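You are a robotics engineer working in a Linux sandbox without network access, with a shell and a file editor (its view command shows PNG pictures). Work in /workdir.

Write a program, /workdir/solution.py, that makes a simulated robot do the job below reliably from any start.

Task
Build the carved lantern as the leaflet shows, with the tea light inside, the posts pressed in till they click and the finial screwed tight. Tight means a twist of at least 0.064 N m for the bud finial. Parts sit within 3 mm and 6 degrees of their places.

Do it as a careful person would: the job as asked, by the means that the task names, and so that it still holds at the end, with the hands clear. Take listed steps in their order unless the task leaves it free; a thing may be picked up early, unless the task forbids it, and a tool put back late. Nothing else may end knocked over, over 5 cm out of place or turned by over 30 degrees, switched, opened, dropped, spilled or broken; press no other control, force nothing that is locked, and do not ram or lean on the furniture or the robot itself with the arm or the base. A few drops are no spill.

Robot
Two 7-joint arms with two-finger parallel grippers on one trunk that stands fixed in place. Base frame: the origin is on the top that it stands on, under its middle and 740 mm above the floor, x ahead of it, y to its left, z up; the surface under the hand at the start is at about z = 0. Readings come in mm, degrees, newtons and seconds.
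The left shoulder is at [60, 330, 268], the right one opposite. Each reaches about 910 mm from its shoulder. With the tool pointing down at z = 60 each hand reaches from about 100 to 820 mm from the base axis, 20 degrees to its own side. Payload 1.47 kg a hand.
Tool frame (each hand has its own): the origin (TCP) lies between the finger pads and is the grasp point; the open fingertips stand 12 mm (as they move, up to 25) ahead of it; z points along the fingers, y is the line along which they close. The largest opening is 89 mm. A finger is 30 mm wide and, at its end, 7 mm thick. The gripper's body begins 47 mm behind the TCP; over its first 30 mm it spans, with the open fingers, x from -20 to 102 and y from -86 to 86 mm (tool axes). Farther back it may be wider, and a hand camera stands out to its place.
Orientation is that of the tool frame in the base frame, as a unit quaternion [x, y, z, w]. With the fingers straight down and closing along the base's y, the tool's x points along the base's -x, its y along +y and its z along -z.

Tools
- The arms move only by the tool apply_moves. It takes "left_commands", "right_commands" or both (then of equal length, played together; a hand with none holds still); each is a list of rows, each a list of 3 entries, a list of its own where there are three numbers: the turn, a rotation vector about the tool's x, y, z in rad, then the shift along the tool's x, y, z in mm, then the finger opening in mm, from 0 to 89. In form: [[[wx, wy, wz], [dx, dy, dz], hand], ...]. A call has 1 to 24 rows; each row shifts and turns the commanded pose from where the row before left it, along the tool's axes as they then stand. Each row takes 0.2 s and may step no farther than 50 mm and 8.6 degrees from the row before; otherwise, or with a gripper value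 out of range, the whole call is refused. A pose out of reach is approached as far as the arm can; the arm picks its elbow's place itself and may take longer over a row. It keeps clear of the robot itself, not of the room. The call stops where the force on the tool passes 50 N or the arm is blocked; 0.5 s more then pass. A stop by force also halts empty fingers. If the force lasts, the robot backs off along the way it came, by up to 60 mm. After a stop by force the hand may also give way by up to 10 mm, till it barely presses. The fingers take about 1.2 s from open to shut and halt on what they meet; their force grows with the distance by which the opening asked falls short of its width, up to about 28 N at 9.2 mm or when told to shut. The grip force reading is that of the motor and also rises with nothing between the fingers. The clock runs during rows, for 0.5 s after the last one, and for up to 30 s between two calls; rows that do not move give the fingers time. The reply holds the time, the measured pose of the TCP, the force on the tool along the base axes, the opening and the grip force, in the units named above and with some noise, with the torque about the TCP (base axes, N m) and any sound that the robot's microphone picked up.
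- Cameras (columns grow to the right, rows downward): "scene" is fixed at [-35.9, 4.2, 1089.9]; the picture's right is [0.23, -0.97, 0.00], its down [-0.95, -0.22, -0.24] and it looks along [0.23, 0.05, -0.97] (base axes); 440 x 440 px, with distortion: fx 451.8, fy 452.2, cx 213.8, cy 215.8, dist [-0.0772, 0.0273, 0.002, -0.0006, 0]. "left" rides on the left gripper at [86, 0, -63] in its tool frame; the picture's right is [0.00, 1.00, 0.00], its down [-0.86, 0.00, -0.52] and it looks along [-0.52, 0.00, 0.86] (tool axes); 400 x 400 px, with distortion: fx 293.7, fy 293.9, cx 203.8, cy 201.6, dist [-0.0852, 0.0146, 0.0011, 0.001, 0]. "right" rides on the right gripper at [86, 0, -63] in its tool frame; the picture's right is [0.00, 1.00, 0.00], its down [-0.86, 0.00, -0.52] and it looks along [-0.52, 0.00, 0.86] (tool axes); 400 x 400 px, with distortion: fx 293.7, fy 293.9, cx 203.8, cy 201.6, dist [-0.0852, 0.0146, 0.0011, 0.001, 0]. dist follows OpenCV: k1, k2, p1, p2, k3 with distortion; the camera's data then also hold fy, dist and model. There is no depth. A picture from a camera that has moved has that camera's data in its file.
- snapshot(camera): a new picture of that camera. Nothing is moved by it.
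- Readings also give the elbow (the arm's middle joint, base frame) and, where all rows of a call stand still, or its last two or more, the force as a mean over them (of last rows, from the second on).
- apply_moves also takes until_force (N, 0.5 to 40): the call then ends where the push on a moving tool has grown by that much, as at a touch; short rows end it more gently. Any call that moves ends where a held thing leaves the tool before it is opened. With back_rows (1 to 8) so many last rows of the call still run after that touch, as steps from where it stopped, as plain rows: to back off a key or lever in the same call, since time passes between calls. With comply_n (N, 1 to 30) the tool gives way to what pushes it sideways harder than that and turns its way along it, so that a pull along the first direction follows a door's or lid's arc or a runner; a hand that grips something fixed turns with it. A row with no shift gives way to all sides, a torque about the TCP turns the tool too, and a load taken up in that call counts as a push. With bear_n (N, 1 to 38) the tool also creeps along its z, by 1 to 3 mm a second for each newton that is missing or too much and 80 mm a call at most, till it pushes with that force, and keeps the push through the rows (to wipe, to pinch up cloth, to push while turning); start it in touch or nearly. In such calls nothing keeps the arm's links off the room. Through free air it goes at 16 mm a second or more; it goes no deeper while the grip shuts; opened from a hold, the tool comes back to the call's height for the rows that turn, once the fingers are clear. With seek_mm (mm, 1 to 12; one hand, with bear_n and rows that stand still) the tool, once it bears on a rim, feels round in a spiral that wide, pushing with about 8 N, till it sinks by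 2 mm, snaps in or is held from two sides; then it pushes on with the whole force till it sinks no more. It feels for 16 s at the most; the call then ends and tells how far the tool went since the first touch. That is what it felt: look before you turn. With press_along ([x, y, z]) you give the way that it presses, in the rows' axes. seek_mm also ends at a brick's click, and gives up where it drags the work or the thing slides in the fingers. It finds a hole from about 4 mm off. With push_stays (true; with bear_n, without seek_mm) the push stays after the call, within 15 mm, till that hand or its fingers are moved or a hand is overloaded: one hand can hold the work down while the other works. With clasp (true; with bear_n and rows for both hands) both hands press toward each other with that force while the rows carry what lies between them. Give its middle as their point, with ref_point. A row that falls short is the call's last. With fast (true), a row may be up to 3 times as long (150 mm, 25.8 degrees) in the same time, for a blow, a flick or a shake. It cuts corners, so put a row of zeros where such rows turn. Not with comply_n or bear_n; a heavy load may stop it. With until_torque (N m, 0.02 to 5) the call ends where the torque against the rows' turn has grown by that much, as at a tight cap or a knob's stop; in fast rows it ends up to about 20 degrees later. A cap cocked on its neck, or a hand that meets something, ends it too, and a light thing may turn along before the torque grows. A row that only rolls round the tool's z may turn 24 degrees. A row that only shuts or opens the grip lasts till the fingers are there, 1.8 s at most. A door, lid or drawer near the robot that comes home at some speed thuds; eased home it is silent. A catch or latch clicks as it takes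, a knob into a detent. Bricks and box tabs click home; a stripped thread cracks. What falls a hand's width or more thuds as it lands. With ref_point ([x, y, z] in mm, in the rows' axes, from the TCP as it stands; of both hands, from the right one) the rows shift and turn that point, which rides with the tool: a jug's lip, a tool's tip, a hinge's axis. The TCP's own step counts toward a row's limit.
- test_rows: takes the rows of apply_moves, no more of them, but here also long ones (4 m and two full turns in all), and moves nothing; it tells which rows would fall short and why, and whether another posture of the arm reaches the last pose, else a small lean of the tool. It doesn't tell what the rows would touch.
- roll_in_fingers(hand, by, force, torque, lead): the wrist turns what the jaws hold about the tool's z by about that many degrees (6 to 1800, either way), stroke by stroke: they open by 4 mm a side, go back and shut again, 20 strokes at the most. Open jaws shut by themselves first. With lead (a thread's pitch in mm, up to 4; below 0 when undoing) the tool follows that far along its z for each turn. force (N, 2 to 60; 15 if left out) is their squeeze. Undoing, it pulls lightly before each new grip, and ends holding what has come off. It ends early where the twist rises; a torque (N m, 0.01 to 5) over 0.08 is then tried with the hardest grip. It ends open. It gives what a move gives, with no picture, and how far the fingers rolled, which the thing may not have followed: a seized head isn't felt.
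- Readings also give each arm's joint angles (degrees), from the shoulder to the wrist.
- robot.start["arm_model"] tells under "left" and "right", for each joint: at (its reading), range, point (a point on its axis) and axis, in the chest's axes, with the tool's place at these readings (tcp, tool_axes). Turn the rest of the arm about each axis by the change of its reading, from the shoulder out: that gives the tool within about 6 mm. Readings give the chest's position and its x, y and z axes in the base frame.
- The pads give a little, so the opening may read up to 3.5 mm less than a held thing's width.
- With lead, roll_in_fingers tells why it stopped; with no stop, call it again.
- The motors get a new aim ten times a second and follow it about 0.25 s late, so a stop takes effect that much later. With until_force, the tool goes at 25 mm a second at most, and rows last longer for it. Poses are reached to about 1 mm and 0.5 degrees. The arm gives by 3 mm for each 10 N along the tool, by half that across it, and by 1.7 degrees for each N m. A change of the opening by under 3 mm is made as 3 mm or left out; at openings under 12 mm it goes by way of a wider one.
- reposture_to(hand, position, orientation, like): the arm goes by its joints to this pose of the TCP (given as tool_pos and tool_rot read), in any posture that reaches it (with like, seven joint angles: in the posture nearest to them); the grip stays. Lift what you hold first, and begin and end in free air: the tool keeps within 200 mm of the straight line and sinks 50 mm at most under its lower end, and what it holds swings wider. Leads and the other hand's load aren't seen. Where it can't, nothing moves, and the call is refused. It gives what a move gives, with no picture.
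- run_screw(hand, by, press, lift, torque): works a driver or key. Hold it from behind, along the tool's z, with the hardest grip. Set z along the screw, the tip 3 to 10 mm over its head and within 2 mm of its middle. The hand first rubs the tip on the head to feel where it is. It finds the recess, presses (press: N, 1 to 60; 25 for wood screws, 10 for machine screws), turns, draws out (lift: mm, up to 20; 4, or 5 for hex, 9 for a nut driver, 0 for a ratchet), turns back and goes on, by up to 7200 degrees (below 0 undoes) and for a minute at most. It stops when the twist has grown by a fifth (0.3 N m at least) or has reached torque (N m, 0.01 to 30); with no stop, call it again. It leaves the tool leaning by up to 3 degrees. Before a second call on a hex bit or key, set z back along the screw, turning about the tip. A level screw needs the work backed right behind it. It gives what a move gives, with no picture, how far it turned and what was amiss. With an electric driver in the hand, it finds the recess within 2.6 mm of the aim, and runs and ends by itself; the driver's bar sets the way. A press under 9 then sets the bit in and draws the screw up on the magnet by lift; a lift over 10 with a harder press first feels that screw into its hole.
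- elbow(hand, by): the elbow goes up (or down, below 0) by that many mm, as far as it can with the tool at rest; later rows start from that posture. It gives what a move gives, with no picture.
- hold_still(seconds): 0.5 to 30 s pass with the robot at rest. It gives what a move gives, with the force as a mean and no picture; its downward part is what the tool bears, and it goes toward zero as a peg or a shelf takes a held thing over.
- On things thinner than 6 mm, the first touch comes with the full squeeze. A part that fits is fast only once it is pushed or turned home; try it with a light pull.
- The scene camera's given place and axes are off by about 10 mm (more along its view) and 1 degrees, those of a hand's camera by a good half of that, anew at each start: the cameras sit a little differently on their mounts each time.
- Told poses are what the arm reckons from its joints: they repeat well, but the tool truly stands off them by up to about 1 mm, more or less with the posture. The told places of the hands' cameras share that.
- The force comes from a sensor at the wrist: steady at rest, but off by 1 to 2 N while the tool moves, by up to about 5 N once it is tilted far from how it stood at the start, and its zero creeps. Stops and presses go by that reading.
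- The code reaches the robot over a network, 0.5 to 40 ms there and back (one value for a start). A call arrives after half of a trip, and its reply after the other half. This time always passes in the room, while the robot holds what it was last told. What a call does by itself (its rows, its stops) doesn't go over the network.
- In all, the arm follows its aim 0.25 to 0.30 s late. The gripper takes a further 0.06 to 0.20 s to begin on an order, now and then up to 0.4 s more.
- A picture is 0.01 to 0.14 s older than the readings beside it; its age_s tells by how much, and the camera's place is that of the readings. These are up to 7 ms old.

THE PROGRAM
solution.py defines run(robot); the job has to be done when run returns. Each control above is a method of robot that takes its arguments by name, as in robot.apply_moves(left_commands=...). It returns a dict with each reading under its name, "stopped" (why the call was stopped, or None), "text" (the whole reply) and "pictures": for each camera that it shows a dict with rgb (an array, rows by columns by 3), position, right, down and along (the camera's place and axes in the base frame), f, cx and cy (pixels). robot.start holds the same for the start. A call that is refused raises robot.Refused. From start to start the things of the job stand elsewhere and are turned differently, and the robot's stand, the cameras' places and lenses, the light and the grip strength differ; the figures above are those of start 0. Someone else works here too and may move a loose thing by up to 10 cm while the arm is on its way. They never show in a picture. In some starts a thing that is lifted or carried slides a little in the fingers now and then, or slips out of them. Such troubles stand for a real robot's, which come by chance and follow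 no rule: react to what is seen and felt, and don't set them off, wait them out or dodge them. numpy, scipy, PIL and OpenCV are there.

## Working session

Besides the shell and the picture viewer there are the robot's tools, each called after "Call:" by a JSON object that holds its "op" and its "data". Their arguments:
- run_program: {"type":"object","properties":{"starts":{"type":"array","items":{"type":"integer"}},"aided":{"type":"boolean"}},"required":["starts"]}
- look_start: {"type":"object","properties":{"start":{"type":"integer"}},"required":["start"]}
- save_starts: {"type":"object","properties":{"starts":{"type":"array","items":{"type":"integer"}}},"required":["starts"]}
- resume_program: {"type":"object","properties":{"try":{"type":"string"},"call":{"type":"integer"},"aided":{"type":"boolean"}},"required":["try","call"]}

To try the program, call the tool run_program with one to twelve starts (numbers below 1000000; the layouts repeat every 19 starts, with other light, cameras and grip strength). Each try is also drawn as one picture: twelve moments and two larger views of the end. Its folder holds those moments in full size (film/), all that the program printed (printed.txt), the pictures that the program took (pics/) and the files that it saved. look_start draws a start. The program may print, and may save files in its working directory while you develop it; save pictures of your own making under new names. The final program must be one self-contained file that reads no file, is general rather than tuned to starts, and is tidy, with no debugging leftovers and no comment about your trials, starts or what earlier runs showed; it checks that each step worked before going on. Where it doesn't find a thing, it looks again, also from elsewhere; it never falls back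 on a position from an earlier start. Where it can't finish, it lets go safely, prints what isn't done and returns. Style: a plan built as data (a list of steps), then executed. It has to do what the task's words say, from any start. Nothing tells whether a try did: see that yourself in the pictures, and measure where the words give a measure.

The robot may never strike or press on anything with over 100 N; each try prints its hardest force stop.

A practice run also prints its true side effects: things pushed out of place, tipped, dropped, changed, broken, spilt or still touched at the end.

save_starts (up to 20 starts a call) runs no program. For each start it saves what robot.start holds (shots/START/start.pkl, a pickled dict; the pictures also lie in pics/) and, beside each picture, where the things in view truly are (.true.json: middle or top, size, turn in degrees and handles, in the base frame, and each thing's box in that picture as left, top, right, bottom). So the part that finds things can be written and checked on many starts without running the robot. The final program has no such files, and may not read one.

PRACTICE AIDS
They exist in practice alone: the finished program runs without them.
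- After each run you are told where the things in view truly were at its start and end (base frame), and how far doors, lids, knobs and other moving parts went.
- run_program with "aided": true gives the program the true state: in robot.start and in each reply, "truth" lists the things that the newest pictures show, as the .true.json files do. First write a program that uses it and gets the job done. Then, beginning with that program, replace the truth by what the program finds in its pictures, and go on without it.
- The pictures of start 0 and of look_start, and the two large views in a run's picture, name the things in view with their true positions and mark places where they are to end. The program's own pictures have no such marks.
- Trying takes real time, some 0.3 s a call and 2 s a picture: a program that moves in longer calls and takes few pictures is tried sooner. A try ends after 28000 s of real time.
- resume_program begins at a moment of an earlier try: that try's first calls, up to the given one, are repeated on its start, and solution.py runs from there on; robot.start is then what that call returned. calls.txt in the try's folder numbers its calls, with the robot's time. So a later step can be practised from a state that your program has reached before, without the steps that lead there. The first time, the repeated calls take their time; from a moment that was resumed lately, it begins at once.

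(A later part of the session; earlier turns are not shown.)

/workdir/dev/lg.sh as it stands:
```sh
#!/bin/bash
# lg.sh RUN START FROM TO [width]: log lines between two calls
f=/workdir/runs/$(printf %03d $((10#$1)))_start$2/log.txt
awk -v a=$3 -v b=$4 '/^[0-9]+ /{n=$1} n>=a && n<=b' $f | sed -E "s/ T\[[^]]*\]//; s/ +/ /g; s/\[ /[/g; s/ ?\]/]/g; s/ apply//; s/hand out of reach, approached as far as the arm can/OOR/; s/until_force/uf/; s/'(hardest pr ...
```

Call:
{"op": "run_program", "data": {"starts": [95,96,97,98,99,100,101,102,103,104,105,106], "aided": true}}

```text
start 95: the program ran to its end; ended at 1201 s after 653 calls; force stops 0; side effects: none; picture: runs/032_start95/film.png
truly, at the start (base frame, mm): lantern base middle [181.0, 128.0, 13.0], turned -74.0 degrees; brass candle cup middle [329.0, 161.0, 9.0], turned 103.0 degrees; battery tea light middle [365.0, 75.0, 19.0], turned 83.0 degrees; pierced panel middle [181.0, -40.0, 57.0], turned -90.0 degrees; pierced panel middle [233.0, -40.0, 57.0], turned -90.0 degrees; pierced panel middle [285.0, -40.0, 57.0], turned -90.0 degrees; pierced panel middle [337.0, -40.0, 57.0], turned -90.0 degrees; top frame middle [302.0, -229.0, 7.0], turned 38.0 degrees; lantern roof middle [222.0, 463.0, 39.0], turned -112.0 degrees; grooved post middle [181.0, 260.0, 74.0], turned -90.0 degrees; grooved post middle [233.0, 260.0, 74.0], turned -90.0 degrees; grooved post middle [285.0, 260.0, 74.0], turned -90.0 degrees; grooved post middle [337.0, 260.0, 74.0], turned -90.0 degrees; bud finial middle [364.0, 318.0, 15.0], turned 167.0 degrees; carved lantern leaflet middle [531.0, 106.0, 133.0], turned -89.0 degrees; round petal middle [369.0, 588.0, 10.0], turned 89.0 degrees
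truly, at the end (base frame, mm): lantern base middle [181.0, 127.0, 13.0], turned -73.0 degrees; pierced panel middle [137.0, 114.0, 79.0], turned -74.0 degrees; lantern roof middle [181.0, 127.0, 179.0], turned -165.0 degrees; grooved post middle [124.0, 158.0, 78.0], turned -73.0 degrees; grooved post middle [150.0, 69.0, 78.0], turned -73.0 degrees; bud finial middle [181.0, 127.0, 229.0], turned 23.0 degrees; chest piece middle [-65.0, -792.0, 12.0], turned -82.0 degrees; hip piece middle [-58.0, -672.0, 12.0], turned -96.0 degrees; upper tail piece middle [-63.0, -560.0, 12.0], turned -85.0 degrees
! c166 s2 put the tea light in t: the left hand does not get to where it is needed
! c170 s2 put the tea light in t: the left hand does not get to where it is needed
! c174 s2 put the tea light in t: the left hand does not get to where it is needed
TOPPLE FAILED 174 min() iterable argument is empty
BUILT 643 calls 2096 s

start 96: the program ran to its end; ended at 1403 s after 761 calls; force stops 1, the hardest at 50 N; side effects: none; picture: runs/032_start96/film.png
truly, at the start (base frame, mm): lantern base middle [247.0, 23.0, 13.0], turned 31.0 degrees; brass candle cup middle [388.0, 67.0, 9.0], turned 71.0 degrees; battery tea light middle [119.0, -81.0, 19.0], turned 2.0 degrees; pierced panel middle [231.0, -140.0, 57.0], turned -90.0 degrees; pierced panel middle [283.0, -140.0, 57.0], turned -90.0 degrees; pierced panel middle [335.0, -140.0, 57.0], turned -90.0 degrees; pierced panel middle [387.0, -140.0, 57.0], turned -90.0 degrees; top frame middle [217.0, -318.0, 7.0], turned -165.0 degrees; lantern roof middle [302.0, 308.0, 39.0], turned -92.0 degrees; grooved post middle [231.0, 160.0, 74.0], turned -90.0 degrees; grooved post middle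 [283.0, 160.0, 74.0], turned -90.0 degrees; grooved post middle [335.0, 160.0, 74.0], turned -90.0 degrees; grooved post middle [387.0, 160.0, 74.0], turned -90.0 degrees; bud finial middle [528.0, 303.0, 15.0], turned 155.0 degrees; carved lantern leaflet middle [551.0, 33.0, 133.0], turned -94.0 degrees; round petal middle [419.0, 488.0, 10.0], turned 89.0 degrees
truly, at the end (base frame, mm): lantern base middle [248.0, 23.0, 13.0], turned 31.0 degrees; pierced panel middle [288.0, 47.0, 79.0], turned -59.0 degrees; pierced panel middle [223.0, 62.0, 79.0], turned -149.0 degrees; top frame middle [247.0, 23.0, 141.0], turned -149.0 degrees; lantern roof middle [247.0, 23.0, 179.0], turned -61.0 degrees; grooved post middle [264.0, 86.0, 78.0], turned -149.0 degrees; grooved post middle [311.0, 7.0, 78.0], turned -59.0 degrees; bud finial middle [247.0, 23.0, 229.0], turned -100.0 degrees; hip piece middle [-8.0, -772.0, 12.0], turned -96.0 degrees; upper tail piece middle [-13.0, -660.0, 12.0], turned -85.0 degrees; chest piece middle [-15.0, -892.0, 12.0], turned -82.0 degrees
TOPPLE FAILED 196 the right arm has met something
! c234 s3 get the finial ready: the finial slipped out of the fingers
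  loc finial None true [([541.0, 300.0, 15.0], 113)] 0 pics
  loc finial ([533.0, 302.0, 15.0], 90) true [([533.0, 303.0, 14.0], 90)] 11 pics
! c311 s3 get the finial ready: the finial slipped out of the fingers
  loc finial ([483.0, 259.0, 23.0], 0) true [([482.0, 260.0, 23.0], 0)] 3 pics
! c661 s25 screw the finial on: there is no way to carry the finial
BUILT 752 calls 2307 s

start 97: the program ran to its end; ended at 1225 s after 679 calls; force stops 1, the hardest at 50 N; side effects: none; picture: runs/032_start97/film.png
truly, at the start (base frame, mm): lantern base middle [272.0, 55.0, 13.0], turned -81.0 degrees; brass candle cup middle [423.0, 84.0, 9.0], turned -39.0 degrees; battery tea light middle [88.0, 31.0, 19.0], turned -46.0 degrees; pierced panel middle [231.0, -140.0, 57.0], turned -90.0 degrees; pierced panel middle [283.0, -140.0, 57.0], turned -90.0 degrees; pierced panel middle [335.0, -140.0, 57.0], turned -90.0 degrees; pierced panel middle [387.0, -140.0, 57.0], turned -90.0 degrees; top frame middle [269.0, -311.0, 7.0], turned 63.0 degrees; lantern roof middle [225.0, 281.0, 39.0], turned 164.0 degrees; grooved post middle [231.0, 160.0, 74.0], turned -90.0 degrees; grooved post middle [283.0, 160.0, 74.0], turned -90.0 degrees; grooved post middle [335.0, 160.0, 74.0], turned -90.0 degrees; grooved post middle [387.0, 160.0, 74.0], turned -90.0 degrees; bud finial middle [409.0, 375.0, 15.0], turned -63.0 degrees; carved lantern leaflet middle [583.0, 20.0, 133.0], turned -90.0 degrees; round petal middle [224.0, 488.0, 10.0], turned 97.0 degrees
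truly, at the end (base frame, mm): lantern base middle [279.0, 61.0, 13.0], turned -81.0 degrees; pierced panel middle [271.0, 106.0, 79.0], turned 9.0 degrees; pierced panel middle [234.0, 53.0, 79.0], turned -81.0 degrees; lantern roof middle [279.0, 61.0, 179.0], turned -83.0 degrees; grooved post middle [317.0, 114.0, 78.0], turned -81.0 degrees; grooved post middle [241.0, 8.0, 78.0], turned -171.0 degrees; bud finial middle [279.0, 61.0, 229.0], turned 5.0 degrees; hip piece middle [-8.0, -772.0, 12.0], turned -96.0 degrees; upper tail piece middle [-13.0, -660.0, 12.0], turned -85.0 degrees; chest piece middle [-15.0, -892.0, 12.0], turned -82.0 degrees
! c156 s1 put the cup in the bas: the cup is not where it was
  loc cup ([278.0, 60.0, 29.0], 0) true [([277.0, 61.0, 29.0], 0)] 2 pics
TOPPLE FAILED 217 the left arm has met something
BUILT 670 calls 2172 s

start 98: the program ran to its end; ended at 1568 s after 854 calls; force stops 0; side effects: none; picture: runs/032_start98/film.png
truly, at the start (base frame, mm): lantern base middle [277.0, 125.0, 13.0], turned -109.0 degrees; brass candle cup middle [422.0, 120.0, 9.0], turned -28.0 degrees; battery tea light middle [494.0, 148.0, 19.0], turned 104.0 degrees; pierced panel middle [281.0, -40.0, 57.0], turned -90.0 degrees; pierced panel middle [333.0, -40.0, 57.0], turned -90.0 degrees; pierced panel middle [385.0, -40.0, 57.0], turned -90.0 degrees; pierced panel middle [437.0, -40.0, 57.0], turned -90.0 degrees; top frame middle [429.0, -179.0, 7.0], turned 19.0 degrees; lantern roof middle [296.0, 413.0, 39.0], turned -118.0 degrees; grooved post middle [281.0, 260.0, 74.0], turned -90.0 degrees; grooved post middle [333.0, 260.0, 74.0], turned -90.0 degrees; grooved post middle [385.0, 260.0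, 74.0], turned -90.0 degrees; grooved post middle [437.0, 260.0, 74.0], turned -90.0 degrees; bud finial middle [441.0, 479.0, 15.0], turned -77.0 degrees; round petal middle [469.0, 588.0, 10.0], turned 89.0 degrees; round petal middle [404.0, 588.0, 10.0], turned -89.0 degrees
truly, at the end (base frame, mm): lantern base middle [279.0, 125.0, 13.0], turned -110.0 degrees; pierced panel middle [236.0, 141.0, 79.0], turned -110.0 degrees; pierced panel middle [295.0, 168.0, 79.0], turned -20.0 degrees; lantern roof middle [279.0, 125.0, 179.0], turned -112.0 degrees; grooved post middle [251.0, 184.0, 78.0], turned -110.0 degrees; grooved post middle [338.0, 153.0, 78.0], turned -109.0 degrees; bud finial middle [279.0, 125.0, 229.0], turned -118.0 degrees
! c165 s2 put the tea light in t: the left hand does not get to where it is needed
! c169 s2 put the tea light in t: the left hand does not get to where it is needed
! c173 s2 put the tea light in t: the left hand does not get to where it is needed
TOPPLE FAILED 173 min() iterable argument is empty
! c229 s3 get the finial ready: the finial is not where it was
  loc finial ([231.0, -123.0, 15.0], 90) true [([231.0, -123.0, 14.0], 90)] 2 pics
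! c608 s23 put the top frame on t: the top frame slipped out of the fingers
  loc top frame ([429.0, -181.0, 7.0], 0) true [([428.0, -181.0, 7.0], 0)] 3 pics
! c631 s23 put the top frame on t: the top frame slipped out of the fingers
  loc top frame ([428.0, -180.0, 7.0], 0) true [([428.0, -181.0, 7.0], 0)] 2 pics
! c690 s24 put the roof on the fr: the roof slipped out of the fingers
  loc roof None true [([297.0, 413.0, 39.0], 0)] 0 pics
  loc roof ([295.0, 411.0, 39.0], 0) true [([295.0, 411.0, 39.0], 0)] 10 pics
BUILT 844 calls 2508 s

start 99: the program ran to its end; ended at 1247 s after 669 calls; force stops 1, the hardest at 50 N; side effects: none; picture: runs/032_start99/film.png
truly, at the start (base frame, mm): lantern base middle [309.0, -1.0, 13.0], turned -74.0 degrees; battery tea light middle [438.0, -24.0, 19.0], turned -123.0 degrees; pierced panel middle [231.0, -140.0, 57.0], turned -90.0 degrees; pierced panel middle [283.0, -140.0, 57.0], turned -90.0 degrees; pierced panel middle [335.0, -140.0, 57.0], turned -90.0 degrees; pierced panel middle [387.0, -140.0, 57.0], turned -90.0 degrees; top frame middle [362.0, -316.0, 7.0], turned -122.0 degrees; grooved post middle [231.0, 160.0, 74.0], turned -90.0 degrees; grooved post middle [283.0, 160.0, 74.0], turned -90.0 degrees; grooved post middle [335.0, 160.0, 74.0], turned -90.0 degrees; grooved post middle [387.0, 160.0, 74.0], turned -90.0 degrees; bud finial middle [437.0, 109.0, 15.0], turned 62.0 degrees; carved lantern leaflet middle [585.0, -62.0, 133.0], turned -90.0 degrees
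truly, at the end (base frame, mm): lantern base middle [310.0, -1.0, 13.0], turned -74.0 degrees; pierced panel middle [297.0, 43.0, 79.0], turned -164.0 degrees; pierced panel middle [266.0, -14.0, 79.0], turned 106.0 degrees; lantern roof middle [310.0, -1.0, 179.0], turned 14.0 degrees; grooved post middle [279.0, -58.0, 78.0], turned -164.0 degrees; grooved post middle [254.0, 31.0, 78.0], turned -164.0 degrees; grooved post middle [342.0, 56.0, 78.0], turned -74.0 degrees; bud finial middle [310.0, -1.0, 229.0], turned 19.0 degrees; hip piece middle [-8.0, -772.0, 12.0], turned -96.0 degrees; upper tail piece middle [-13.0, -660.0, 12.0], turned -85.0 degrees; chest piece middle [-15.0, -892.0, 12.0], turned -82.0 degrees
! c142 s1 put the cup in the bas: the cup is not where it was
  loc cup ([349.0, 376.0, 9.0], 0) true [([350.0, 376.0, 9.0], 0)] 2 pics
! c540 s24 put the roof on the fr: the right arm has met something
! c542 s24 put the roof on the fr: the right arm has met something
! c543 s24 put the roof on the fr: the roof slipped out of the fingers
  loc roof ([100.0, -192.0, 39.0], 0) true [([100.0, -193.0, 39.0], 0)] 5 pics
TOPPLE FAILED 575 min() iterable argument is empty
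BUILT 660 calls 2172 s

start 100: the program ran to its end; ended at 1122 s after 614 calls; force stops 0; side effects: none; picture: runs/032_start100/film.png
truly, at the start (base frame, mm): lantern base middle [228.0, -28.0, 13.0], turned 10.0 degrees; brass candle cup middle [453.0, -9.0, 9.0], turned 43.0 degrees; battery tea light middle [180.0, -179.0, 19.0], turned -76.0 degrees; pierced panel middle [281.0, -190.0, 57.0], turned -90.0 degrees; pierced panel middle [333.0, -190.0, 57.0], turned -90.0 degrees; pierced panel middle [385.0, -190.0, 57.0], turned -90.0 degrees; pierced panel middle [437.0, -190.0, 57.0], turned -90.0 degrees; top frame middle [221.0, -362.0, 7.0], turned -114.0 degrees; lantern roof middle [362.0, 250.0, 39.0], turned 63.0 degrees; grooved post middle [281.0, 110.0, 74.0], turned -90.0 degrees; grooved post middle [333.0, 110.0, 74.0], turned -90.0 degrees; grooved post middle [385.0, 110.0, 74.0], turned -90.0 degrees; grooved post middle [437.0, 110.0, 74.0], turned -90.0 degrees; bud finial middle [361.0, -66.0, 15.0], turned -17.0 degrees; carved lantern leaflet middle [614.0, -19.0, 133.0], turned -89.0 degrees; round petal middle [469.0, 438.0, 10.0], turned 89.0 degrees
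truly, at the end (base frame, mm): lantern base middle [229.0, -31.0, 13.0], turned 10.0 degrees; lantern roof middle [230.0, -31.0, 179.0], turned 9.0 degrees; grooved post middle [176.0, 7.0, 78.0], turned -170.0 degrees; grooved post middle [192.0, -84.0, 78.0], turned -170.0 degrees; bud finial middle [230.0, -31.0, 229.0], turned 137.0 degrees
! c152 s2 put the tea light in t: the left hand does not get to where it is needed
! c156 s2 put the tea light in t: the left hand does not get to where it is needed
! c160 s2 put the tea light in t: the left hand does not get to where it is needed
TOPPLE FAILED 160 min() iterable argument is empty
BUILT 605 calls 1934 s

start 101: the program ran to its end; ended at 1137 s after 636 calls; force stops 0; side effects: none; picture: runs/032_start101/film.png
truly, at the start (base frame, mm): lantern base middle [272.0, 19.0, 13.0], turned -125.0 degrees; brass candle cup middle [416.0, 43.0, 9.0], turned 78.0 degrees; battery tea light middle [451.0, -68.0, 19.0], turned -179.0 degrees; pierced panel middle [231.0, -140.0, 57.0], turned -90.0 degrees; pierced panel middle [283.0, -140.0, 57.0], turned -90.0 degrees; pierced panel middle [335.0, -140.0, 57.0], turned -90.0 degrees; pierced panel middle [387.0, -140.0, 57.0], turned -90.0 degrees; top frame middle [432.0, -294.0, 7.0], turned -85.0 degrees; lantern roof middle [254.0, 347.0, 39.0], turned 53.0 degrees; grooved post middle [231.0, 160.0, 74.0], turned -90.0 degrees; grooved post middle [283.0, 160.0, 74.0], turned -90.0 degrees; grooved post middle [335.0, 160.0, 74.0], turned -90.0 degrees; grooved post middle [387.0, 160.0, 74.0], turned -90.0 degrees; carved lantern leaflet middle [583.0, 20.0, 133.0], turned -90.0 degrees; round petal middle [419.0,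 488.0, 10.0], turned 89.0 degrees; round petal middle [354.0, 488.0, 10.0], turned -89.0 degrees
truly, at the end (base frame, mm): lantern base middle [273.0, 18.0, 13.0], turned -126.0 degrees; pierced panel middle [300.0, 55.0, 79.0], turned -35.0 degrees; top frame middle [272.0, 19.0, 141.0], turned -36.0 degrees; lantern roof middle [272.0, 19.0, 179.0], turned 53.0 degrees; grooved post middle [262.0, 82.0, 78.0], turned -126.0 degrees; grooved post middle [337.0, 29.0, 78.0], turned -126.0 degrees; bud finial middle [272.0, 19.0, 229.0], turned 99.0 degrees; hip piece middle [-8.0, -772.0, 12.0], turned -96.0 degrees; upper tail piece middle [-13.0, -660.0, 12.0], turned -85.0 degrees; chest piece middle [-15.0, -892.0, 12.0], turned -82.0 degrees
! c164 s2 put the tea light in t: the right hand does not get to where it is needed
! c168 s2 put the tea light in t: the right hand does not get to where it is needed
! c172 s2 put the tea light in t: the right hand does not get to where it is needed
TOPPLE FAILED 172 min() iterable argument is empty
BUILT 627 calls 1998 s

start 102: the program ran to its end; ended at 1175 s after 635 calls; force stops 1, the hardest at 50 N; side effects: none; picture: runs/032_start102/film.png
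truly, at the start (base frame, mm): lantern base middle [244.0, 18.0, 13.0], turned -91.0 degrees; brass candle cup middle [411.0, 61.0, 9.0], turned 94.0 degrees; battery tea light middle [433.0, -9.0, 19.0], turned 100.0 degrees; pierced panel middle [231.0, -140.0, 57.0], turned -90.0 degrees; pierced panel middle [283.0, -140.0, 57.0], turned -90.0 degrees; pierced panel middle [335.0, -140.0, 57.0], turned -90.0 degrees; pierced panel middle [387.0, -140.0, 57.0], turned -90.0 degrees; top frame middle [272.0, -317.0, 7.0], turned 17.0 degrees; lantern roof middle [277.0, 316.0, 39.0], turned 139.0 degrees; grooved post middle [231.0, 160.0, 74.0], turned -90.0 degrees; grooved post middle [283.0, 160.0, 74.0], turned -90.0 degrees; grooved post middle [335.0, 160.0, 74.0], turned -90.0 degrees; grooved post middle [387.0, 160.0, 74.0], turned -90.0 degrees; bud finial middle [433.0, 254.0, 15.0], turned -38.0 degrees; carved lantern leaflet middle [583.0, 20.0, 133.0], turned -90.0 degrees; round petal middle [354.0, 488.0, 10.0], turned -89.0 degrees
truly, at the end (base frame, mm): lantern base middle [245.0, 17.0, 13.0], turned -92.0 degrees; brass candle cup middle [245.0, 16.0, 29.0], turned 77.0 degrees; battery tea light middle [245.0, 16.0, 49.0], turned 99.0 degrees; pierced panel middle [246.0, 62.0, 79.0], turned -2.0 degrees; pierced panel middle [291.0, 15.0, 79.0], turned -92.0 degrees; pierced panel middle [199.0, 17.0, 79.0], turned -92.0 degrees; pierced panel middle [244.0, -29.0, 79.0], turned 178.0 degrees; top frame middle [244.0, 16.0, 141.0], turned -2.0 degrees; lantern roof middle [244.0, 16.0, 179.0], turned 87.0 degrees; grooved post middle [290.0, -31.0, 78.0], turned -92.0 degrees; grooved post middle [292.0, 61.0, 78.0], turned -92.0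 degrees; grooved post middle [200.0, 64.0, 78.0], turned 178.0 degrees; grooved post middle [198.0, -28.0, 78.0], turned 178.0 degrees; bud finial middle [244.0, 16.0, 229.0], turned 166.0 degrees; hip piece middle [-8.0, -772.0, 12.0], turned -96.0 degrees; upper tail piece middle [-13.0, -660.0, 12.0], turned -85.0 degrees
TOPPLE FAILED 177 the left arm has met something
BUILT 626 calls 2017 s

start 103: the program ran to its end; ended at 1328 s after 716 calls; force stops 0; side effects: none; picture: runs/032_start103/film.png
truly, at the start (base frame, mm): lantern base middle [239.0, -116.0, 13.0], turned 148.0 degrees; brass candle cup middle [426.0, 95.0, 9.0], turned 119.0 degrees; battery tea light middle [340.0, -456.0, 19.0], turned -144.0 degrees; pierced panel middle [281.0, -290.0, 57.0], turned -90.0 degrees; pierced panel middle [333.0, -290.0, 57.0], turned -90.0 degrees; pierced panel middle [385.0, -290.0, 57.0], turned -90.0 degrees; pierced panel middle [437.0, -290.0, 57.0], turned -90.0 degrees; top frame middle [198.0, -440.0, 7.0], turned -26.0 degrees; grooved post middle [281.0, 10.0, 74.0], turned -90.0 degrees; grooved post middle [333.0, 10.0, 74.0], turned -90.0 degrees; grooved post middle [385.0, 10.0, 74.0], turned -90.0 degrees; grooved post middle [437.0, 10.0, 74.0], turned -90.0 degrees; bud finial middle [431.0, 217.0, 15.0], turned 12.0 degrees; carved lantern leaflet middle [633.0, -130.0, 133.0], turned -90.0 degrees; round petal middle [469.0, 338.0, 10.0], turned 89.0 degrees
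truly, at the end (base frame, mm): lantern base middle [239.0, -118.0, 13.0], turned 149.0 degrees; brass candle cup middle [240.0, -119.0, 29.0], turned -2.0 degrees; battery tea light middle [239.0, -119.0, 49.0], turned 172.0 degrees; pierced panel middle [216.0, -158.0, 79.0], turned -32.0 degrees; pierced panel middle [263.0, -79.0, 79.0], turned 149.0 degrees; pierced panel middle [279.0, -142.0, 79.0], turned -121.0 degrees; pierced panel middle [200.0, -95.0, 79.0], turned -122.0 degrees; top frame middle [239.0, -118.0, 141.0], turned 58.0 degrees; lantern roof middle [239.0, -118.0, 179.0], turned -123.0 degrees; grooved post middle [224.0, -55.0, 78.0], turned -31.0 degrees; grooved post middle [303.0, -103.0, 78.0], turned -121.0 degrees; grooved post middle [254.0, -181.0, 78.0], turned 149.0 degrees; grooved post middle [176.0, -133.0, 78.0], turned -122.0 degrees; bud finial middle [239.0, -118.0, 229.0], turned 86.0 degrees
TOPPLE FAILED 173 the right hand does not get to where it is needed
  loc tea light ([449.0, 80.0, 19.0], 0) true [([448.0, 80.0, 19.0], 0)] 11 pics
BUILT 707 calls 2273 s

start 104: the program ran to its end; ended at 1297 s after 707 calls; force stops 0; side effects: none; picture: runs/032_start104/film.png
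truly, at the start (base frame, mm): lantern base middle [294.0, 63.0, 13.0], turned -89.0 degrees; brass candle cup middle [130.0, -80.0, 9.0], turned 52.0 degrees; battery tea light middle [406.0, 49.0, 19.0], turned 75.0 degrees; pierced panel middle [231.0, -140.0, 57.0], turned -90.0 degrees; pierced panel middle [283.0, -140.0, 57.0], turned -90.0 degrees; pierced panel middle [335.0, -140.0, 57.0], turned -90.0 degrees; pierced panel middle [387.0, -140.0, 57.0], turned -90.0 degrees; top frame middle [372.0, -333.0, 7.0], turned -131.0 degrees; lantern roof middle [345.0, 331.0, 39.0], turned -47.0 degrees; grooved post middle [231.0, 160.0, 74.0], turned -90.0 degrees; grooved post middle [283.0, 160.0, 74.0], turned -90.0 degrees; grooved post middle [335.0, 160.0, 74.0], turned -90.0 degrees; grooved post middle [387.0, 160.0, 74.0], turned -90.0 degrees; bud finial middle [166.0, 2.0, 15.0], turned 95.0 degrees; carved lantern leaflet middle [573.0, -37.0, 133.0], turned -90.0 degrees; round petal middle [354.0, 488.0, 10.0], turned -89.0 degrees
truly, at the end (base frame, mm): lantern base middle [297.0, 65.0, 13.0], turned -93.0 degrees; pierced panel middle [299.0, 110.0, 79.0], turned -3.0 degrees; pierced panel middle [250.0, 67.0, 79.0], turned -93.0 degrees; lantern roof middle [297.0, 64.0, 179.0], turned -95.0 degrees; grooved post middle [248.0, 21.0, 78.0], turned 177.0 degrees; grooved post middle [253.0, 113.0, 78.0], turned 177.0 degrees; grooved post middle [345.0, 108.0, 78.0], turned -94.0 degrees; bud finial middle [297.0, 64.0, 229.0], turned -14.0 degrees; hip piece middle [-8.0, -772.0, 12.0], turned -96.0 degrees; upper tail piece middle [-13.0, -660.0, 12.0], turned -85.0 degrees; chest piece middle [-15.0, -892.0, 12.0], turned -82.0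 degrees
TOPPLE FAILED 230 the right arm has met something
! c575 s23 put the top frame on t: the top frame slipped out of the fingers
  loc top frame ([372.0, -335.0, 7.0], 0) true [([372.0, -334.0, 7.0], 0)] 2 pics
BUILT 698 calls 2176 s

start 105: the program ran to its end; ended at 1360 s after 748 calls; force stops 0; side effects: none; picture: runs/032_start105/film.png
truly, at the start (base frame, mm): lantern base middle [228.0, -11.0, 13.0], turned 65.0 degrees; brass candle cup middle [548.0, 266.0, 9.0], turned -142.0 degrees; battery tea light middle [386.0, -358.0, 19.0], turned 150.0 degrees; pierced panel middle [281.0, -190.0, 57.0], turned -90.0 degrees; pierced panel middle [333.0, -190.0, 57.0], turned -90.0 degrees; pierced panel middle [385.0, -190.0, 57.0], turned -90.0 degrees; pierced panel middle [437.0, -190.0, 57.0], turned -90.0 degrees; top frame middle [196.0, -359.0, 7.0], turned -11.0 degrees; lantern roof middle [229.0, 303.0, 39.0], turned -122.0 degrees; grooved post middle [281.0, 110.0, 74.0], turned -90.0 degrees; grooved post middle [333.0, 110.0, 74.0], turned -90.0 degrees; grooved post middle [385.0, 110.0, 74.0], turned -90.0 degrees; grooved post middle [437.0, 110.0, 74.0], turned -90.0 degrees; bud finial middle [448.0, -83.0, 15.0], turned -20.0 degrees; carved lantern leaflet middle [630.0, 5.0, 133.0], turned -89.0 degrees
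truly, at the end (base frame, mm): lantern base middle [233.0, -13.0, 13.0], turned 65.0 degrees; lantern roof middle [233.0, -13.0, 179.0], turned -117.0 degrees; grooved post middle [211.0, 48.0, 78.0], turned -115.0 degrees; bud finial middle [233.0, -13.0, 229.0], turned 110.0 degrees
  toppled tea light 85 c200 [414. 210.  77.]
  loc tea light ([485.0, 199.0, 14.0], 139) true [([485.0, 199.0, 14.0], 138)] 3 pics
BUILT 739 calls 2211 s

start 106: the program ran to its end; ended at 1204 s after 646 calls; force stops 0; side effects: none; picture: runs/032_start106/film.png
truly, at the start (base frame, mm): lantern base middle [232.0, -10.0, 13.0], turned -178.0 degrees; brass candle cup middle [420.0, -11.0, 9.0], turned 97.0 degrees; battery tea light middle [493.0, 92.0, 19.0], turned 125.0 degrees; pierced panel middle [281.0, -190.0, 57.0], turned -90.0 degrees; pierced panel middle [333.0, -190.0, 57.0], turned -90.0 degrees; pierced panel middle [385.0, -190.0, 57.0], turned -90.0 degrees; pierced panel middle [437.0, -190.0, 57.0], turned -90.0 degrees; top frame middle [383.0, -449.0, 7.0], turned 129.0 degrees; lantern roof middle [274.0, 297.0, 39.0], turned -61.0 degrees; grooved post middle [281.0, 110.0, 74.0], turned -90.0 degrees; grooved post middle [333.0, 110.0, 74.0], turned -90.0 degrees; grooved post middle [385.0, 110.0, 74.0], turned -90.0 degrees; grooved post middle [437.0, 110.0, 74.0], turned -90.0 degrees; bud finial middle [470.0, 189.0, 15.0], turned 28.0 degrees; carved lantern leaflet middle [633.0, -30.0, 133.0], turned -90.0 degrees; round petal middle [339.0, 438.0, 10.0], turned -81.0 degrees
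truly, at the end (base frame, mm): lantern base middle [226.0, -12.0, 13.0], turned -180.0 degrees; lantern roof middle [227.0, -12.0, 179.0], turned -92.0 degrees; grooved post middle [180.0, -58.0, 78.0], turned -180.0 degrees; bud finial middle [227.0, -12.0, 229.0], turned 10.0 degrees
! c171 s2 put the tea light in t: the left hand does not get to where it is needed
! c185 s2 put the tea light in t: the left hand does not get to where it is needed
! c199 s2 put the tea light in t: the left hand does not get to where it is needed
TOPPLE FAILED 199 min() iterable argument is empty
BUILT 637 calls 2100 s
```

```bash
cd /workdir/dev; ./lg.sh 32 95 160 170 300; echo; ./lg.sh 32 96 184 200 300; echo; ./lg.sh 32 102 166 180 300
```

```text
160 l [364.2 74.9 61.] y119.8 [0.2 0.11] F[-0.1, 0.3, -0.8] w37.6 g27.9 J[15 4 24 144 -3 32 -18] el556 
161 l [363.8 75.9 365.5] y119.8 [0.26 0.02] F[-0.1, 0.2, -0.7] w37.6 g27.8 J[15 -17 20 110 6 86 -26] el563 
162 l [364.9 31.4 366.7] y148.0 [-53.57 -13.87] F[-1.0, -0.4, -0.9] w37.6 g27.9 J[32 23 45 81 -49 129 35] el523 
163 l [362.2 4.2 365.8] y164.9 [-86.8 -23.05] F[-0.7, -0.7, -1.0] w37.6 g27.5 J[58 56 24 46 -78 163 18] el392 
164 l [380.2 -15.8 363.7] y164.9 [-86.8 -23.05] F[-1.2, -0.5, -0.9] w37.6 g27.5 J[66 72 12 20 -96 160 -9] el307 ['left OOR: row 3 (row 3: the arm is stretched; short by 28.0 mm and 0.0 degrees)']
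165 hold_ l [380.2 -15.8 363.5] y164.9 [-86.8 -23.05] F[-1.4, -0.5, -0.8] w37.6 g27.6 J[66 72 12 20 -96 160 -9] el307 {'seconds': 0.5} 
166 l [362.7 4.6 366.6] y164.9 [-86.94 -23.63] F[-1.0, -0.5, -0.7] w37.6 g28.2 J[58 56 24 46 -78 163 18] el391 
! c166 s2 put the tea light in t: the left hand does not get to where it is needed
167 l [362.8 4.4 366.4] y164.9 [-87.04 -23.51] F[-1.2, -0.4, -1.0] w37.6 g27.9 J[58 56 24 46 -79 163 18] el391 
168 l [380.5 -15.3 363.4] y164.9 [-87.04 -23.51] F[-1.4, -0.5, -1.2] w37.6 g27.8 J[66 73 11 19 -96 160 -10] el304 ['left OOR: row 3 (row 3: the arm is stretched; short by 28.0 mm and 0.0 degrees)']
169 hold_ l [380.5 -15.2 363.4] y164.9 [-87.04 -23.51] F[-1.2, -0.5, -1.1] w37.6 g27.9 J[66 73 11 19 -96 160 -10] el304 {'seconds': 0.5} 
170 l [362.5 3.6 365.7] y164.9 [-86.93 -23.22] F[-0.9, -0.8, -1.5] w37.6 g27.7 J[61 55 17 46 -74 160 17] el393 
! c170 s2 put the tea light in t: the left hand does not get to where it is needed

184 r [119.3 -81.7 36.6] y-89.8 [-0.16 0.] F[-0.2, 0.5, 0.1] w54.7 g0.0 J[74 -16 4 172 3 24 -16] el564 {'uf': 5} 
185 snap right # 30
sight tea light follow [-0.21 -0.24 0.05 0. 0. 0.] 0.63 61 | [-0.24 -0.31 0.03 0. 0. 0.] 0.66 64 
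186 r [119.3 -81.8 36.7] y-90.3 [-0.16 -0.] F[-0.2, 0.4, 0.4] w37.7 g28.0 J[74 -16 4 172 3 24 -15] el564 
187 r [118.6 -80.9 61.7] y-90.3 [-0.08 0.08] F[-0.3, 0.2, -0.2] w37.7 g28.1 J[74 -23 4 171 3 32 -15] el558 
188 r [149.1 -73.1 277.] y-105.0 [0.06 7.04] F[-0.7, 0.0, -0.3] w37.7 g27.9 J[69 -48 1 149 2 72 -6] el502 
189 r [285.8 -77.8 277.] y-165.0 [-0.01 35.7] F[-1.5, 0.7, -0.4] w37.7 g27.6 J[36 -53 22 160 -6 42 43] el482 
190 r [425.6 -156.7 277.] y134.8 [0.12 63.84] F[-2.5, 0.9, 0.0] w37.7 g28.0 J[-29 -48 73 140 -23 52 98] el475 
191 elbow r [425.6 -156.4 277.2] y135.0 [0.08 63.83] F[-2.4, 0.5, 0.0] w37.7 g28.3 J[5 -14 48 136 -55 75 122] el561 {'by': 300} ['right OOR: row 1']
192 r [509.7 -264.1 277.6] y90.0 [-0.18 85.07] F[-2.5, -0.2, 0.8] w37.7 g28.2 J[8 33 37 98 -72 129 142] el490 
193 r [509.8 -265.2 366.6] y89.9 [-0.17 84.96] F[-2.6, -0.8, 0.6] w37.7 g27.6 J[9 26 37 95 -74 131 130] el514 
194 repos r [510.2 -264.6 366.9] y89.9 [0.01 85.19] F[-2.7, -0.5, 0.4] w37.7 g27.8 J[39 22 0 96 -65 121 126] el521 {like: [38.40, 21.46, 0.0, 95.93, -65.13, 120.61, 126.0]} 
195 r [510. -263.7 128.5] y89.9 [-0.17 85.19] F[-2.9, -0.2, 1.1] w37.7 g28.8 J[37 45 -1 98 -56 107 149] el440 ['stopped in row 8 (right hand): the force on the tool passed its limit at 50 N (the readings are from after the stop); the commanded pose is now the measured one']
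196 r [509.1 -264.2 196.4] y89.9 [0.01 85.19] F[-2.9, -0.7, 0.9] w37.7 g28.3 J[38 36 -1 100 -58 110 144] el473 []
TOPPLE FAILED 196 the right arm has met something
plan tea light right 3.35 load [63. 4. 0. 143. 2. 33. 0.]
197 r [461.6 -152.9 277.] y133.0 [0.21 60.7] F[-2.4, 0.7, 0.3] w37.7 g27.6 J[43 -5 8 129 -61 80 124] el564 []
198 r [360. -38.1 277.2] y-169.6 [0.13 28.23] F[-0.9, 0.6, -0.4] w37.7 g27.8 J[59 -27 -7 142 -30 47 60] el553 []
199 r [245.7 23.5 276.6] y-119.2 [-0.1 0.06] F[-0.3, 0.2, -0.4] w37.7 g27.6 J[81 -16 -17 124 -5 71 6] el564 []
200 r [246.6 23.1 116.1] y-119.3 [-0.1 0.06] F[-0.6, 0.2, -0.1] w37.7 g27.4 J[79 -4 -17 141 -1 42 2] el564 []

166 l [433.6 -9.3 88.8] y120.0 [-0.27 0.24] F[-0.3, 0.1, -0.2] w54.8 g0.1 J[34 17 9 120 -4 43 -15] el532 
167 l [434. -9.2 35.3] y120.0 [-0.31 0.08] F[-0.2, 0.1, -0.1] w54.8 g0.0 J[34 24 8 121 -6 36 -14] el515 {'uf': 5} 
168 snap left # 31
sight tea light follow [0.27 -0.05 0.02 0. 0. 0.] 0.74 73 | [0.32 -0.08 0.04 0. 0. 0.] 0.77 75 
169 l [433.5 -9.2 35.7] y119.9 [0.04 0.16] F[-0.3, 0.0, 0.0] w37.6 g27.5 J[34 24 8 121 -6 36 -14] el515 
170 l [433.3 -9.1 60.9] y119.9 [0.04 0.16] F[-0.5, 0.1, -0.5] w37.6 g28.2 J[34 21 9 120 -5 39 -14] el524 
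171 l [456.3 24.1 337.5] y117.7 [0.06 7.] F[-0.3, 0.1, -0.3] w37.6 g27.5 J[28 -1 8 102 4 73 -27] el562 
172 l [522.9 317.8 336.9] y97.7 [-0.13 63.87] F[0.0, 0.0, -0.3] w37.6 g28.1 J[8 4 -36 112 60 96 -122] el557 
173 l [509.8 425.5 336.5] y89.8 [0.02 84.84] F[0.4, 0.1, -0.2] w37.6 g27.6 J[-12 32 -38 91 74 135 -134] el494 
174 l [509.7 425.8 365.8] y89.9 [0.01 84.96] F[-0.2, -0.1, -0.1] w37.6 g27.7 J[-13 30 -38 89 75 136 -130] el501 
175 repos l [509.8 426.5 365.6] y90.1 [0.08 85.24] F[0.0, 0.0, -0.1] w37.6 g28.5 J[-42 25 1 91 64 123 -125] el510 {like: [-41.21, 25.16, -0.0, 91.15, 65.52, 123.38, -123.00]} 
176 l [510.4 426.9 91.4] y90.0 [0.09 85.01] F[-0.2, -0.5, -0.5] w37.6 g27.4 J[-40 52 1 90 54 108 -150] el405 ['stopped in row 8 (left hand): the force on the tool passed its limit at 50 N (the readings are from after the stop); the commanded pose is now the measured one']
177 l [509.2 425.6 152.7] y90.0 [-0.18 85.07] F[0.0, -0.1, 0.0] w37.6 g27.8 J[-41 44 2 94 55 110 -146] el442 []
TOPPLE FAILED 177 the left arm has met something
plan tea light left 3.27 load [59. -2. 0. 150. -2. 32. -0.]
178 l [497.6 304.6 337.8] y96.0 [-0.45 66.68] F[0.4, 0.0, 0.2] w37.6 g28.2 J[-34 0 7 117 60 96 -123] el561 []
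179 l [335.7 62.9 336.7] y112.3 [-0.56 18.19] F[-0.2, 0.3, -0.4] w37.6 g28.1 J[-21 -48 41 130 44 80 -61] el495 []
180 elbow l [336. 63. 337.1] y112.5 [-0.28 18.22] F[-0.5, 0.0, -0.2] w37.6 g27.7 J[18 -33 16 133 21 65 -41] el540 {'by': 300} ['left OOR: row 1', ]
```

```bash
cd /workdir/dev; ./lg.sh 32 99 524 546 300; echo; ./lg.sh 32 103 160 180 260; echo;  ./lg.sh 32 104 220 232 300
```

```text
524 r [266.3 -14.1 221.6] y-73.2 [0.18 0.14] F[0.4, -0.3, -0.4] w45.1 g0.1 J[25 -20 29 136 11 62 -59] el559 
525 snap right # 88
rise top frame follow [0.05 -0.17 0.23 0. 0. 0.17] 0.82 231 | [0.07 -0.16 0.28 0. 0. 0.16] 0.83 235 
RISE top frame 0.22
526 r [266.3 -14. 221.7] y-73.2 [0.18 0.14] F[0.4, -0.2, -0.6] w45.1 g0.2 J[25 -20 29 136 11 62 -59] el559 
== state 526 next 24
===== 24 put the roof on the frame
527 r [270.5 84.6 213.2] y-130.4 [0.26 -5.17] F[0.5, -0.5, -0.2] w55.2 g0.1 J[22 5 42 114 -3 67 15] el556 
528 r [252. 200.2 204.4] y165.2 [0.08 -11.33] F[0.6, 0.1, -0.5] w55.2 g0.1 J[37 24 35 95 -2 67 85] el518 
529 r [228.4 273.2 198.1] y124.4 [0.11 -15.01] F[0.8, 0.2, -0.7] w55.2 g0.2 J[48 28 28 92 -1 54 128] el506 
530 r [228.4 273.4 133.8] y124.6 [-0.06 -14.96] F[0.1, 0.0, -0.1] w55.2 g0.0 J[49 32 26 96 -2 45 128] el493 
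531 snap right # 89
sight roof follow [1.52 0.29 -0.01 0. 0. 0.01] 0.79 176 | [1.8 0.27 0.02 0. 0. 0.03] 0.78 174 
532 r [228.3 275.5 125.3] y124.4 [-0.04 -14.96] F[0.0, 0.0, -0.5] w55.2 g0.0 J[50 33 26 96 -2 44 128] el489 
533 r [220.6 286.8 75.] y124.4 [-0.04 -14.96] F[0.4, 0.1, -0.4] w55.2 g0.2 J[51 39 26 96 -6 39 130] el466 {'uf': 5} 
534 snap right # 90
sight roof follow [0.41 -0.44 0.02 0. 0. 0.02] 0.81 153 | [0.44 -0.47 0.02 0. 0. 0.04] 0.82 154 
535 r [220.6 286.6 74.9] y124.4 [-0.1 -14.86] F[0.4, 0.1, -0.2] w23.5 g28.1 J[51 39 26 96 -6 39 130] el466 
536 r [229.7 284.2 100.1] y124.4 [-0.1 -14.86] F[0.1, -0.3, -3.0] w23.5 g28.0 J[50 37 26 95 -5 42 129] el474 
537 r [229.5 281.1 404.2] y124.4 [-0.1 -14.86] F[0.4, 0.0, -2.6] w23.5 g27.8 J[56 33 27 48 -4 91 133] el487 
538 r [263.6 27.7 404.8] y125.1 [32.66 24.76] F[0.1, 0.1, -3.1] w23.5 g27.9 J[54 32 20 47 -14 144 122] el491 
539 r [299.7 -17.1 396.] y125.4 [48.36 46.] F[1.7, 10.9, -8.3] w23.5 g28.1 J[57 43 20 43 -38 161 107] el447 ['the right forearm leant on something, up to 37 N', 'stopped in row 6 (right hand): the arm was blocked; the commanded pose is now the measured one']
540 r [273.4 -6.3 407.3] y125.4 [41.42 35.46] F[0.3, -0.3, -2.9] w23.5 g27.8 J[54 36 22 46 -24 154 117] el478 ['the right forearm leant on something, up to 12 N', ]
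! c540 s24 put the roof on the fr: the right arm has met something
541 r [300.6 -11.6 392.2] y124.8 [48.18 46.15] F[7.8, 30.5, -22.6] w23.9 g28.4 J[58 46 19 39 -39 161 106] el437 ['the right forearm leant on something, up to 36 N', 'stopped in row 5 (right hand): the force on the tool passed its limit at 50 N (the readings are from after the stop); the commanded po
542 r [275.5 -0.2 401.5] y124.8 [40.29 35.] F[0.6, -0.1, -2.7] w23.5 g27.9 J[55 36 21 45 -23 153 118] el475 ['the right forearm leant on something, up to 39 N', ]
! c542 s24 put the roof on the fr: the right arm has met something
543 r [315.6 -28.3 402.] y124.9 [56.75 54.52] F[0.5, 0.2, -0.1] w0.0 g22.8 J[58 48 18 42 -53 167 93] el425 ['the right forearm leant on something, up to 19 N', 'heard: thud', 'stopped in row 5 (right hand): the held thing left the tool; the commanded pose is now the measured one']
! c543 s24 put the roof on the fr: the roof slipped out of the fingers
544 snap right # 91
== state 544 locate
545 r [248.1 30.6 381.8] y160.7 [24. 41.16] F[0.5, 0.1, -0.4] w0.0 g23.0 J[54 9 34 90 -39 117 101] el551 []
546 r [193.4 67.1 370.2] y-174.0 [-0.12 31.14] F[0.5, 0.0, -0.2] w0.0 g22.6 J[55 -21 27 119 -22 72 80] el558 []

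160 r [339.8 -456.7 36.3] y150.0 [-0.11 -0.03] F[0.2, 0.2, 0.4] w37.5 g27.3 J[-24 -6 0 162 0 24 5] el565 
161 r [339.5 -456.6 62.] y150.0 [-0.11 -0.03] F[0.0, 0.4, -0.2] w37.5 g27.4 J[-24 -12 0 162 0 30 6] el566 
162 r [399.5 -402.3 231.1] y147.5 [0.18 13.33] F[-0.4, 0.3, 0.1] w37.5 g27.2 J[-20 -35 10 151 1 51 21] el539 
163 r [487.2 -170.9 232.] y141.6 [-0.07 49.42] F[-0.2, 1.2, 0.7] w37.5 g27.2 J[-43 -41 74 141 -13 34 82] el499 
164 elbow r [487.4 -171. 231.8] y141.6 [0.04 49.45] F[-0.5, 1.2, 0.9] w37.5 g26.9 J[-4 -11 41 137 -55 52 111] el563 {'by': 300} ['right OOR: row 1']
165 r [401.6 120.3 232.6] y134.8 [-0.25 85.1] F[-0.4, 1.7, 2.1] w37.5 g27.3 J[58 56 36 70 -90 130 131] el396 
166 r [401.8 120.8 365.4] y135.0 [-0.05 84.99] F[-0.5, 1.4, 1.7] w37.5 g27.3 J[59 47 35 65 -94 133 115] el438 
167 repos r [400.9 120.1 366.2] y135.2 [0.29 85.08] F[-0.5, 1.5, 1.9] w37.5 g27.0 J[79 42 -2 66 -72 119 114] el450 {like: [78.29, 42.06, 0.0, 66.48, -74.62, 119.43, 111.0]} 
168 r [401.8 120.4 76.6] y134.9 [-0.15 84.96] F[-0.4, 1.6, 1.8] w37.5 g26.8 J[77 69 -1 63 -63 109 138] el324 
169 r [401.7 120.4 76.4] y134.9 [-0.15 84.96] F[-0.4, 1.6, 2.0] w65.2 g0.1 J[77 69 0 63 -63 109 138] el324 
170 hold_ r [401.7 120.4 76.4] y135.0 [-0.05 84.99] F[-0.4, 1.6, 2.1] w65.2 g0.1 J[77 69 0 63 -63 109 138] el324 {'seconds': 1.0} 
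171 r [370.5 150.9 80.6] y134.9 [-0.04 84.99] F[-0.8, 1.5, 1.9] w65.2 g0.1 J[81 76 -1 50 -62 115 133] el290 ["right OOR: row 2 (row 2: the arm would meet the robot's body; short by 6.0 mm and 0.0 degrees)"]
172 hold_ r [370.3 151.1 80.8] y135.0 [-0.09 85.06] F[-0.8, 1.3, 1.9] w65.2 g0.1 J[81 76 -1 50 -62 115 133] el290 {'seconds': 0.5} 
173 r [401.5 121.6 76.8] y135.0 [-0.09 85.06] F[-0.6, 1.4, 2.0] w65.2 g0.0 J[78 69 -1 62 -63 109 137] el322 
TOPPLE FAILED 173 the right hand does not get to where it is needed
== state 173 locate
174 r [371.9 112.4 333.8] y141.1 [0.01 79.5] F[-0.3, 1.0, 1.9] w65.2 g0.1 J[80 33 1 81 -67 112 121] el486 
175 r [174.5 -0.5 369.4] y-169.9 [-0.04 36.4] F[-0.2, 0.8, 0.6] w65.2 g0.0 J[87 -34 5 133 -34 78 88] el540 
176 r [156.3 -19.8 373.7] y-163.4 [-0.19 30.85] F[-0.1, 0.9, 0.6] w65.2 g0.0 J[90 -40 2 134 -29 79 80] el526 
177 r [156.6 -19.5 373.8] y-163.5 [-0.11 30.84] F[-0.1, 1.1, 0.8] w65.2 g0.1 J[90 -40 2 134 -29 79 80] el526 
178 snap right # 30
179 r [362. -115. 373.9] y-144.8 [-0.09 31.19] F[-0.2, 0.9, 0.9] w65.2 g0.0 J[88 -58 -32 139 -44 68 36] el462 
180 elbow r [361.8 -114.2 373.7] y-145.0 [-0.02 31.14] F[-0.2, 0.7, 0.8] w65.2 g0.0 J[51 -46 -10 142 -14 53 11] el508 {'by': 300} ['right OOR: row 1']

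220 snap right # 41
sight tea light follow [-0.21 -1.02 0.05 0. 0. 0.] 0.65 62 | [-0.22 -1.16 0.02 0. 0. 0.] 0.69 66 SHIFT
221 r [407.7 49.2 35.8] y-29.8 [-0.05 -0.25] F[-0.4, 0.0, 0.3] w37.6 g28.1 J[45 25 2 118 -2 37 -101] el511 
222 r [407.7 49.1 60.6] y-29.8 [-0.05 -0.25] F[0.0, 0.1, 0.0] w37.6 g28.0 J[45 22 3 118 -2 40 -101] el520 
223 r [418. 39.1 336.5] y-37.9 [-0.27 2.21] F[0.1, -0.2, -0.6] w37.6 g27.5 J[41 8 4 90 2 83 -97] el551 
224 r [485.5 -54.3 337.1] y-101.4 [0.2 20.98] F[-0.3, 0.2, -0.4] w37.6 g27.5 J[30 -5 -4 110 18 63 -59] el565 
225 r [531.6 -160.2 336.8] y-164.4 [-0.28 40.31] F[0.0, 0.8, 0.0] w37.6 g27.9 J[13 -21 7 138 -1 23 6] el560 
226 r [550.5 -272.4 337.9] y132.1 [-0.03 59.12] F[0.0, 0.2, 1.0] w37.6 g27.7 J[-50 -32 64 130 -36 42 89] el528 
227 elbow r [550.5 -272.4 337.6] y132.2 [0.03 59.14] F[0.1, 0.2, 0.8] w37.6 g27.6 J[-11 -13 35 127 -60 58 104] el563 {'by': 300} ['right OOR: row 1']
228 r [544.2 -383.4 336.9] y68.7 [-0.07 78.13] F[-0.1, -0.9, 1.7] w37.6 g28.3 J[0 35 29 80 -70 131 130] el483 
229 r [539.8 -396.1 338.] y61.3 [0.21 80.21] F[0.5, -0.7, 1.9] w37.6 g28.2 J[1 40 26 72 -70 136 130] el464 ['the right wrist leant on something, up to 81 N', 'stopped in row 3 (right hand): the arm was blocked (hand on something outside); the commanded pose is now the measured one']
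230 r [543.8 -385. 336.1] y68.9 [0.35 77.84] F[0.3, -0.8, 1.4] w37.6 g28.0 J[0 34 29 80 -69 130 130] el484 ['the right wrist leant on something, up to 20 N', ]
TOPPLE FAILED 230 the right arm has met something
plan tea light right 3.58 load [59. 13. 0. 131. 1. 36. 12.]
231 r [522.4 -211.4 332.7] y118.9 [0.22 53.42] F[0.3, -0.4, 0.2] w37.6 g27.9 J[-5 0 43 112 -53 84 113] el561 []
232 r [426.2 -40.3 329.3] y175.9 [-0.31 24.72] F[0.2, -0.1, 0.1] w37.6 g27.8 J[12 -18 30 123 -10 56 50] el561 []
```

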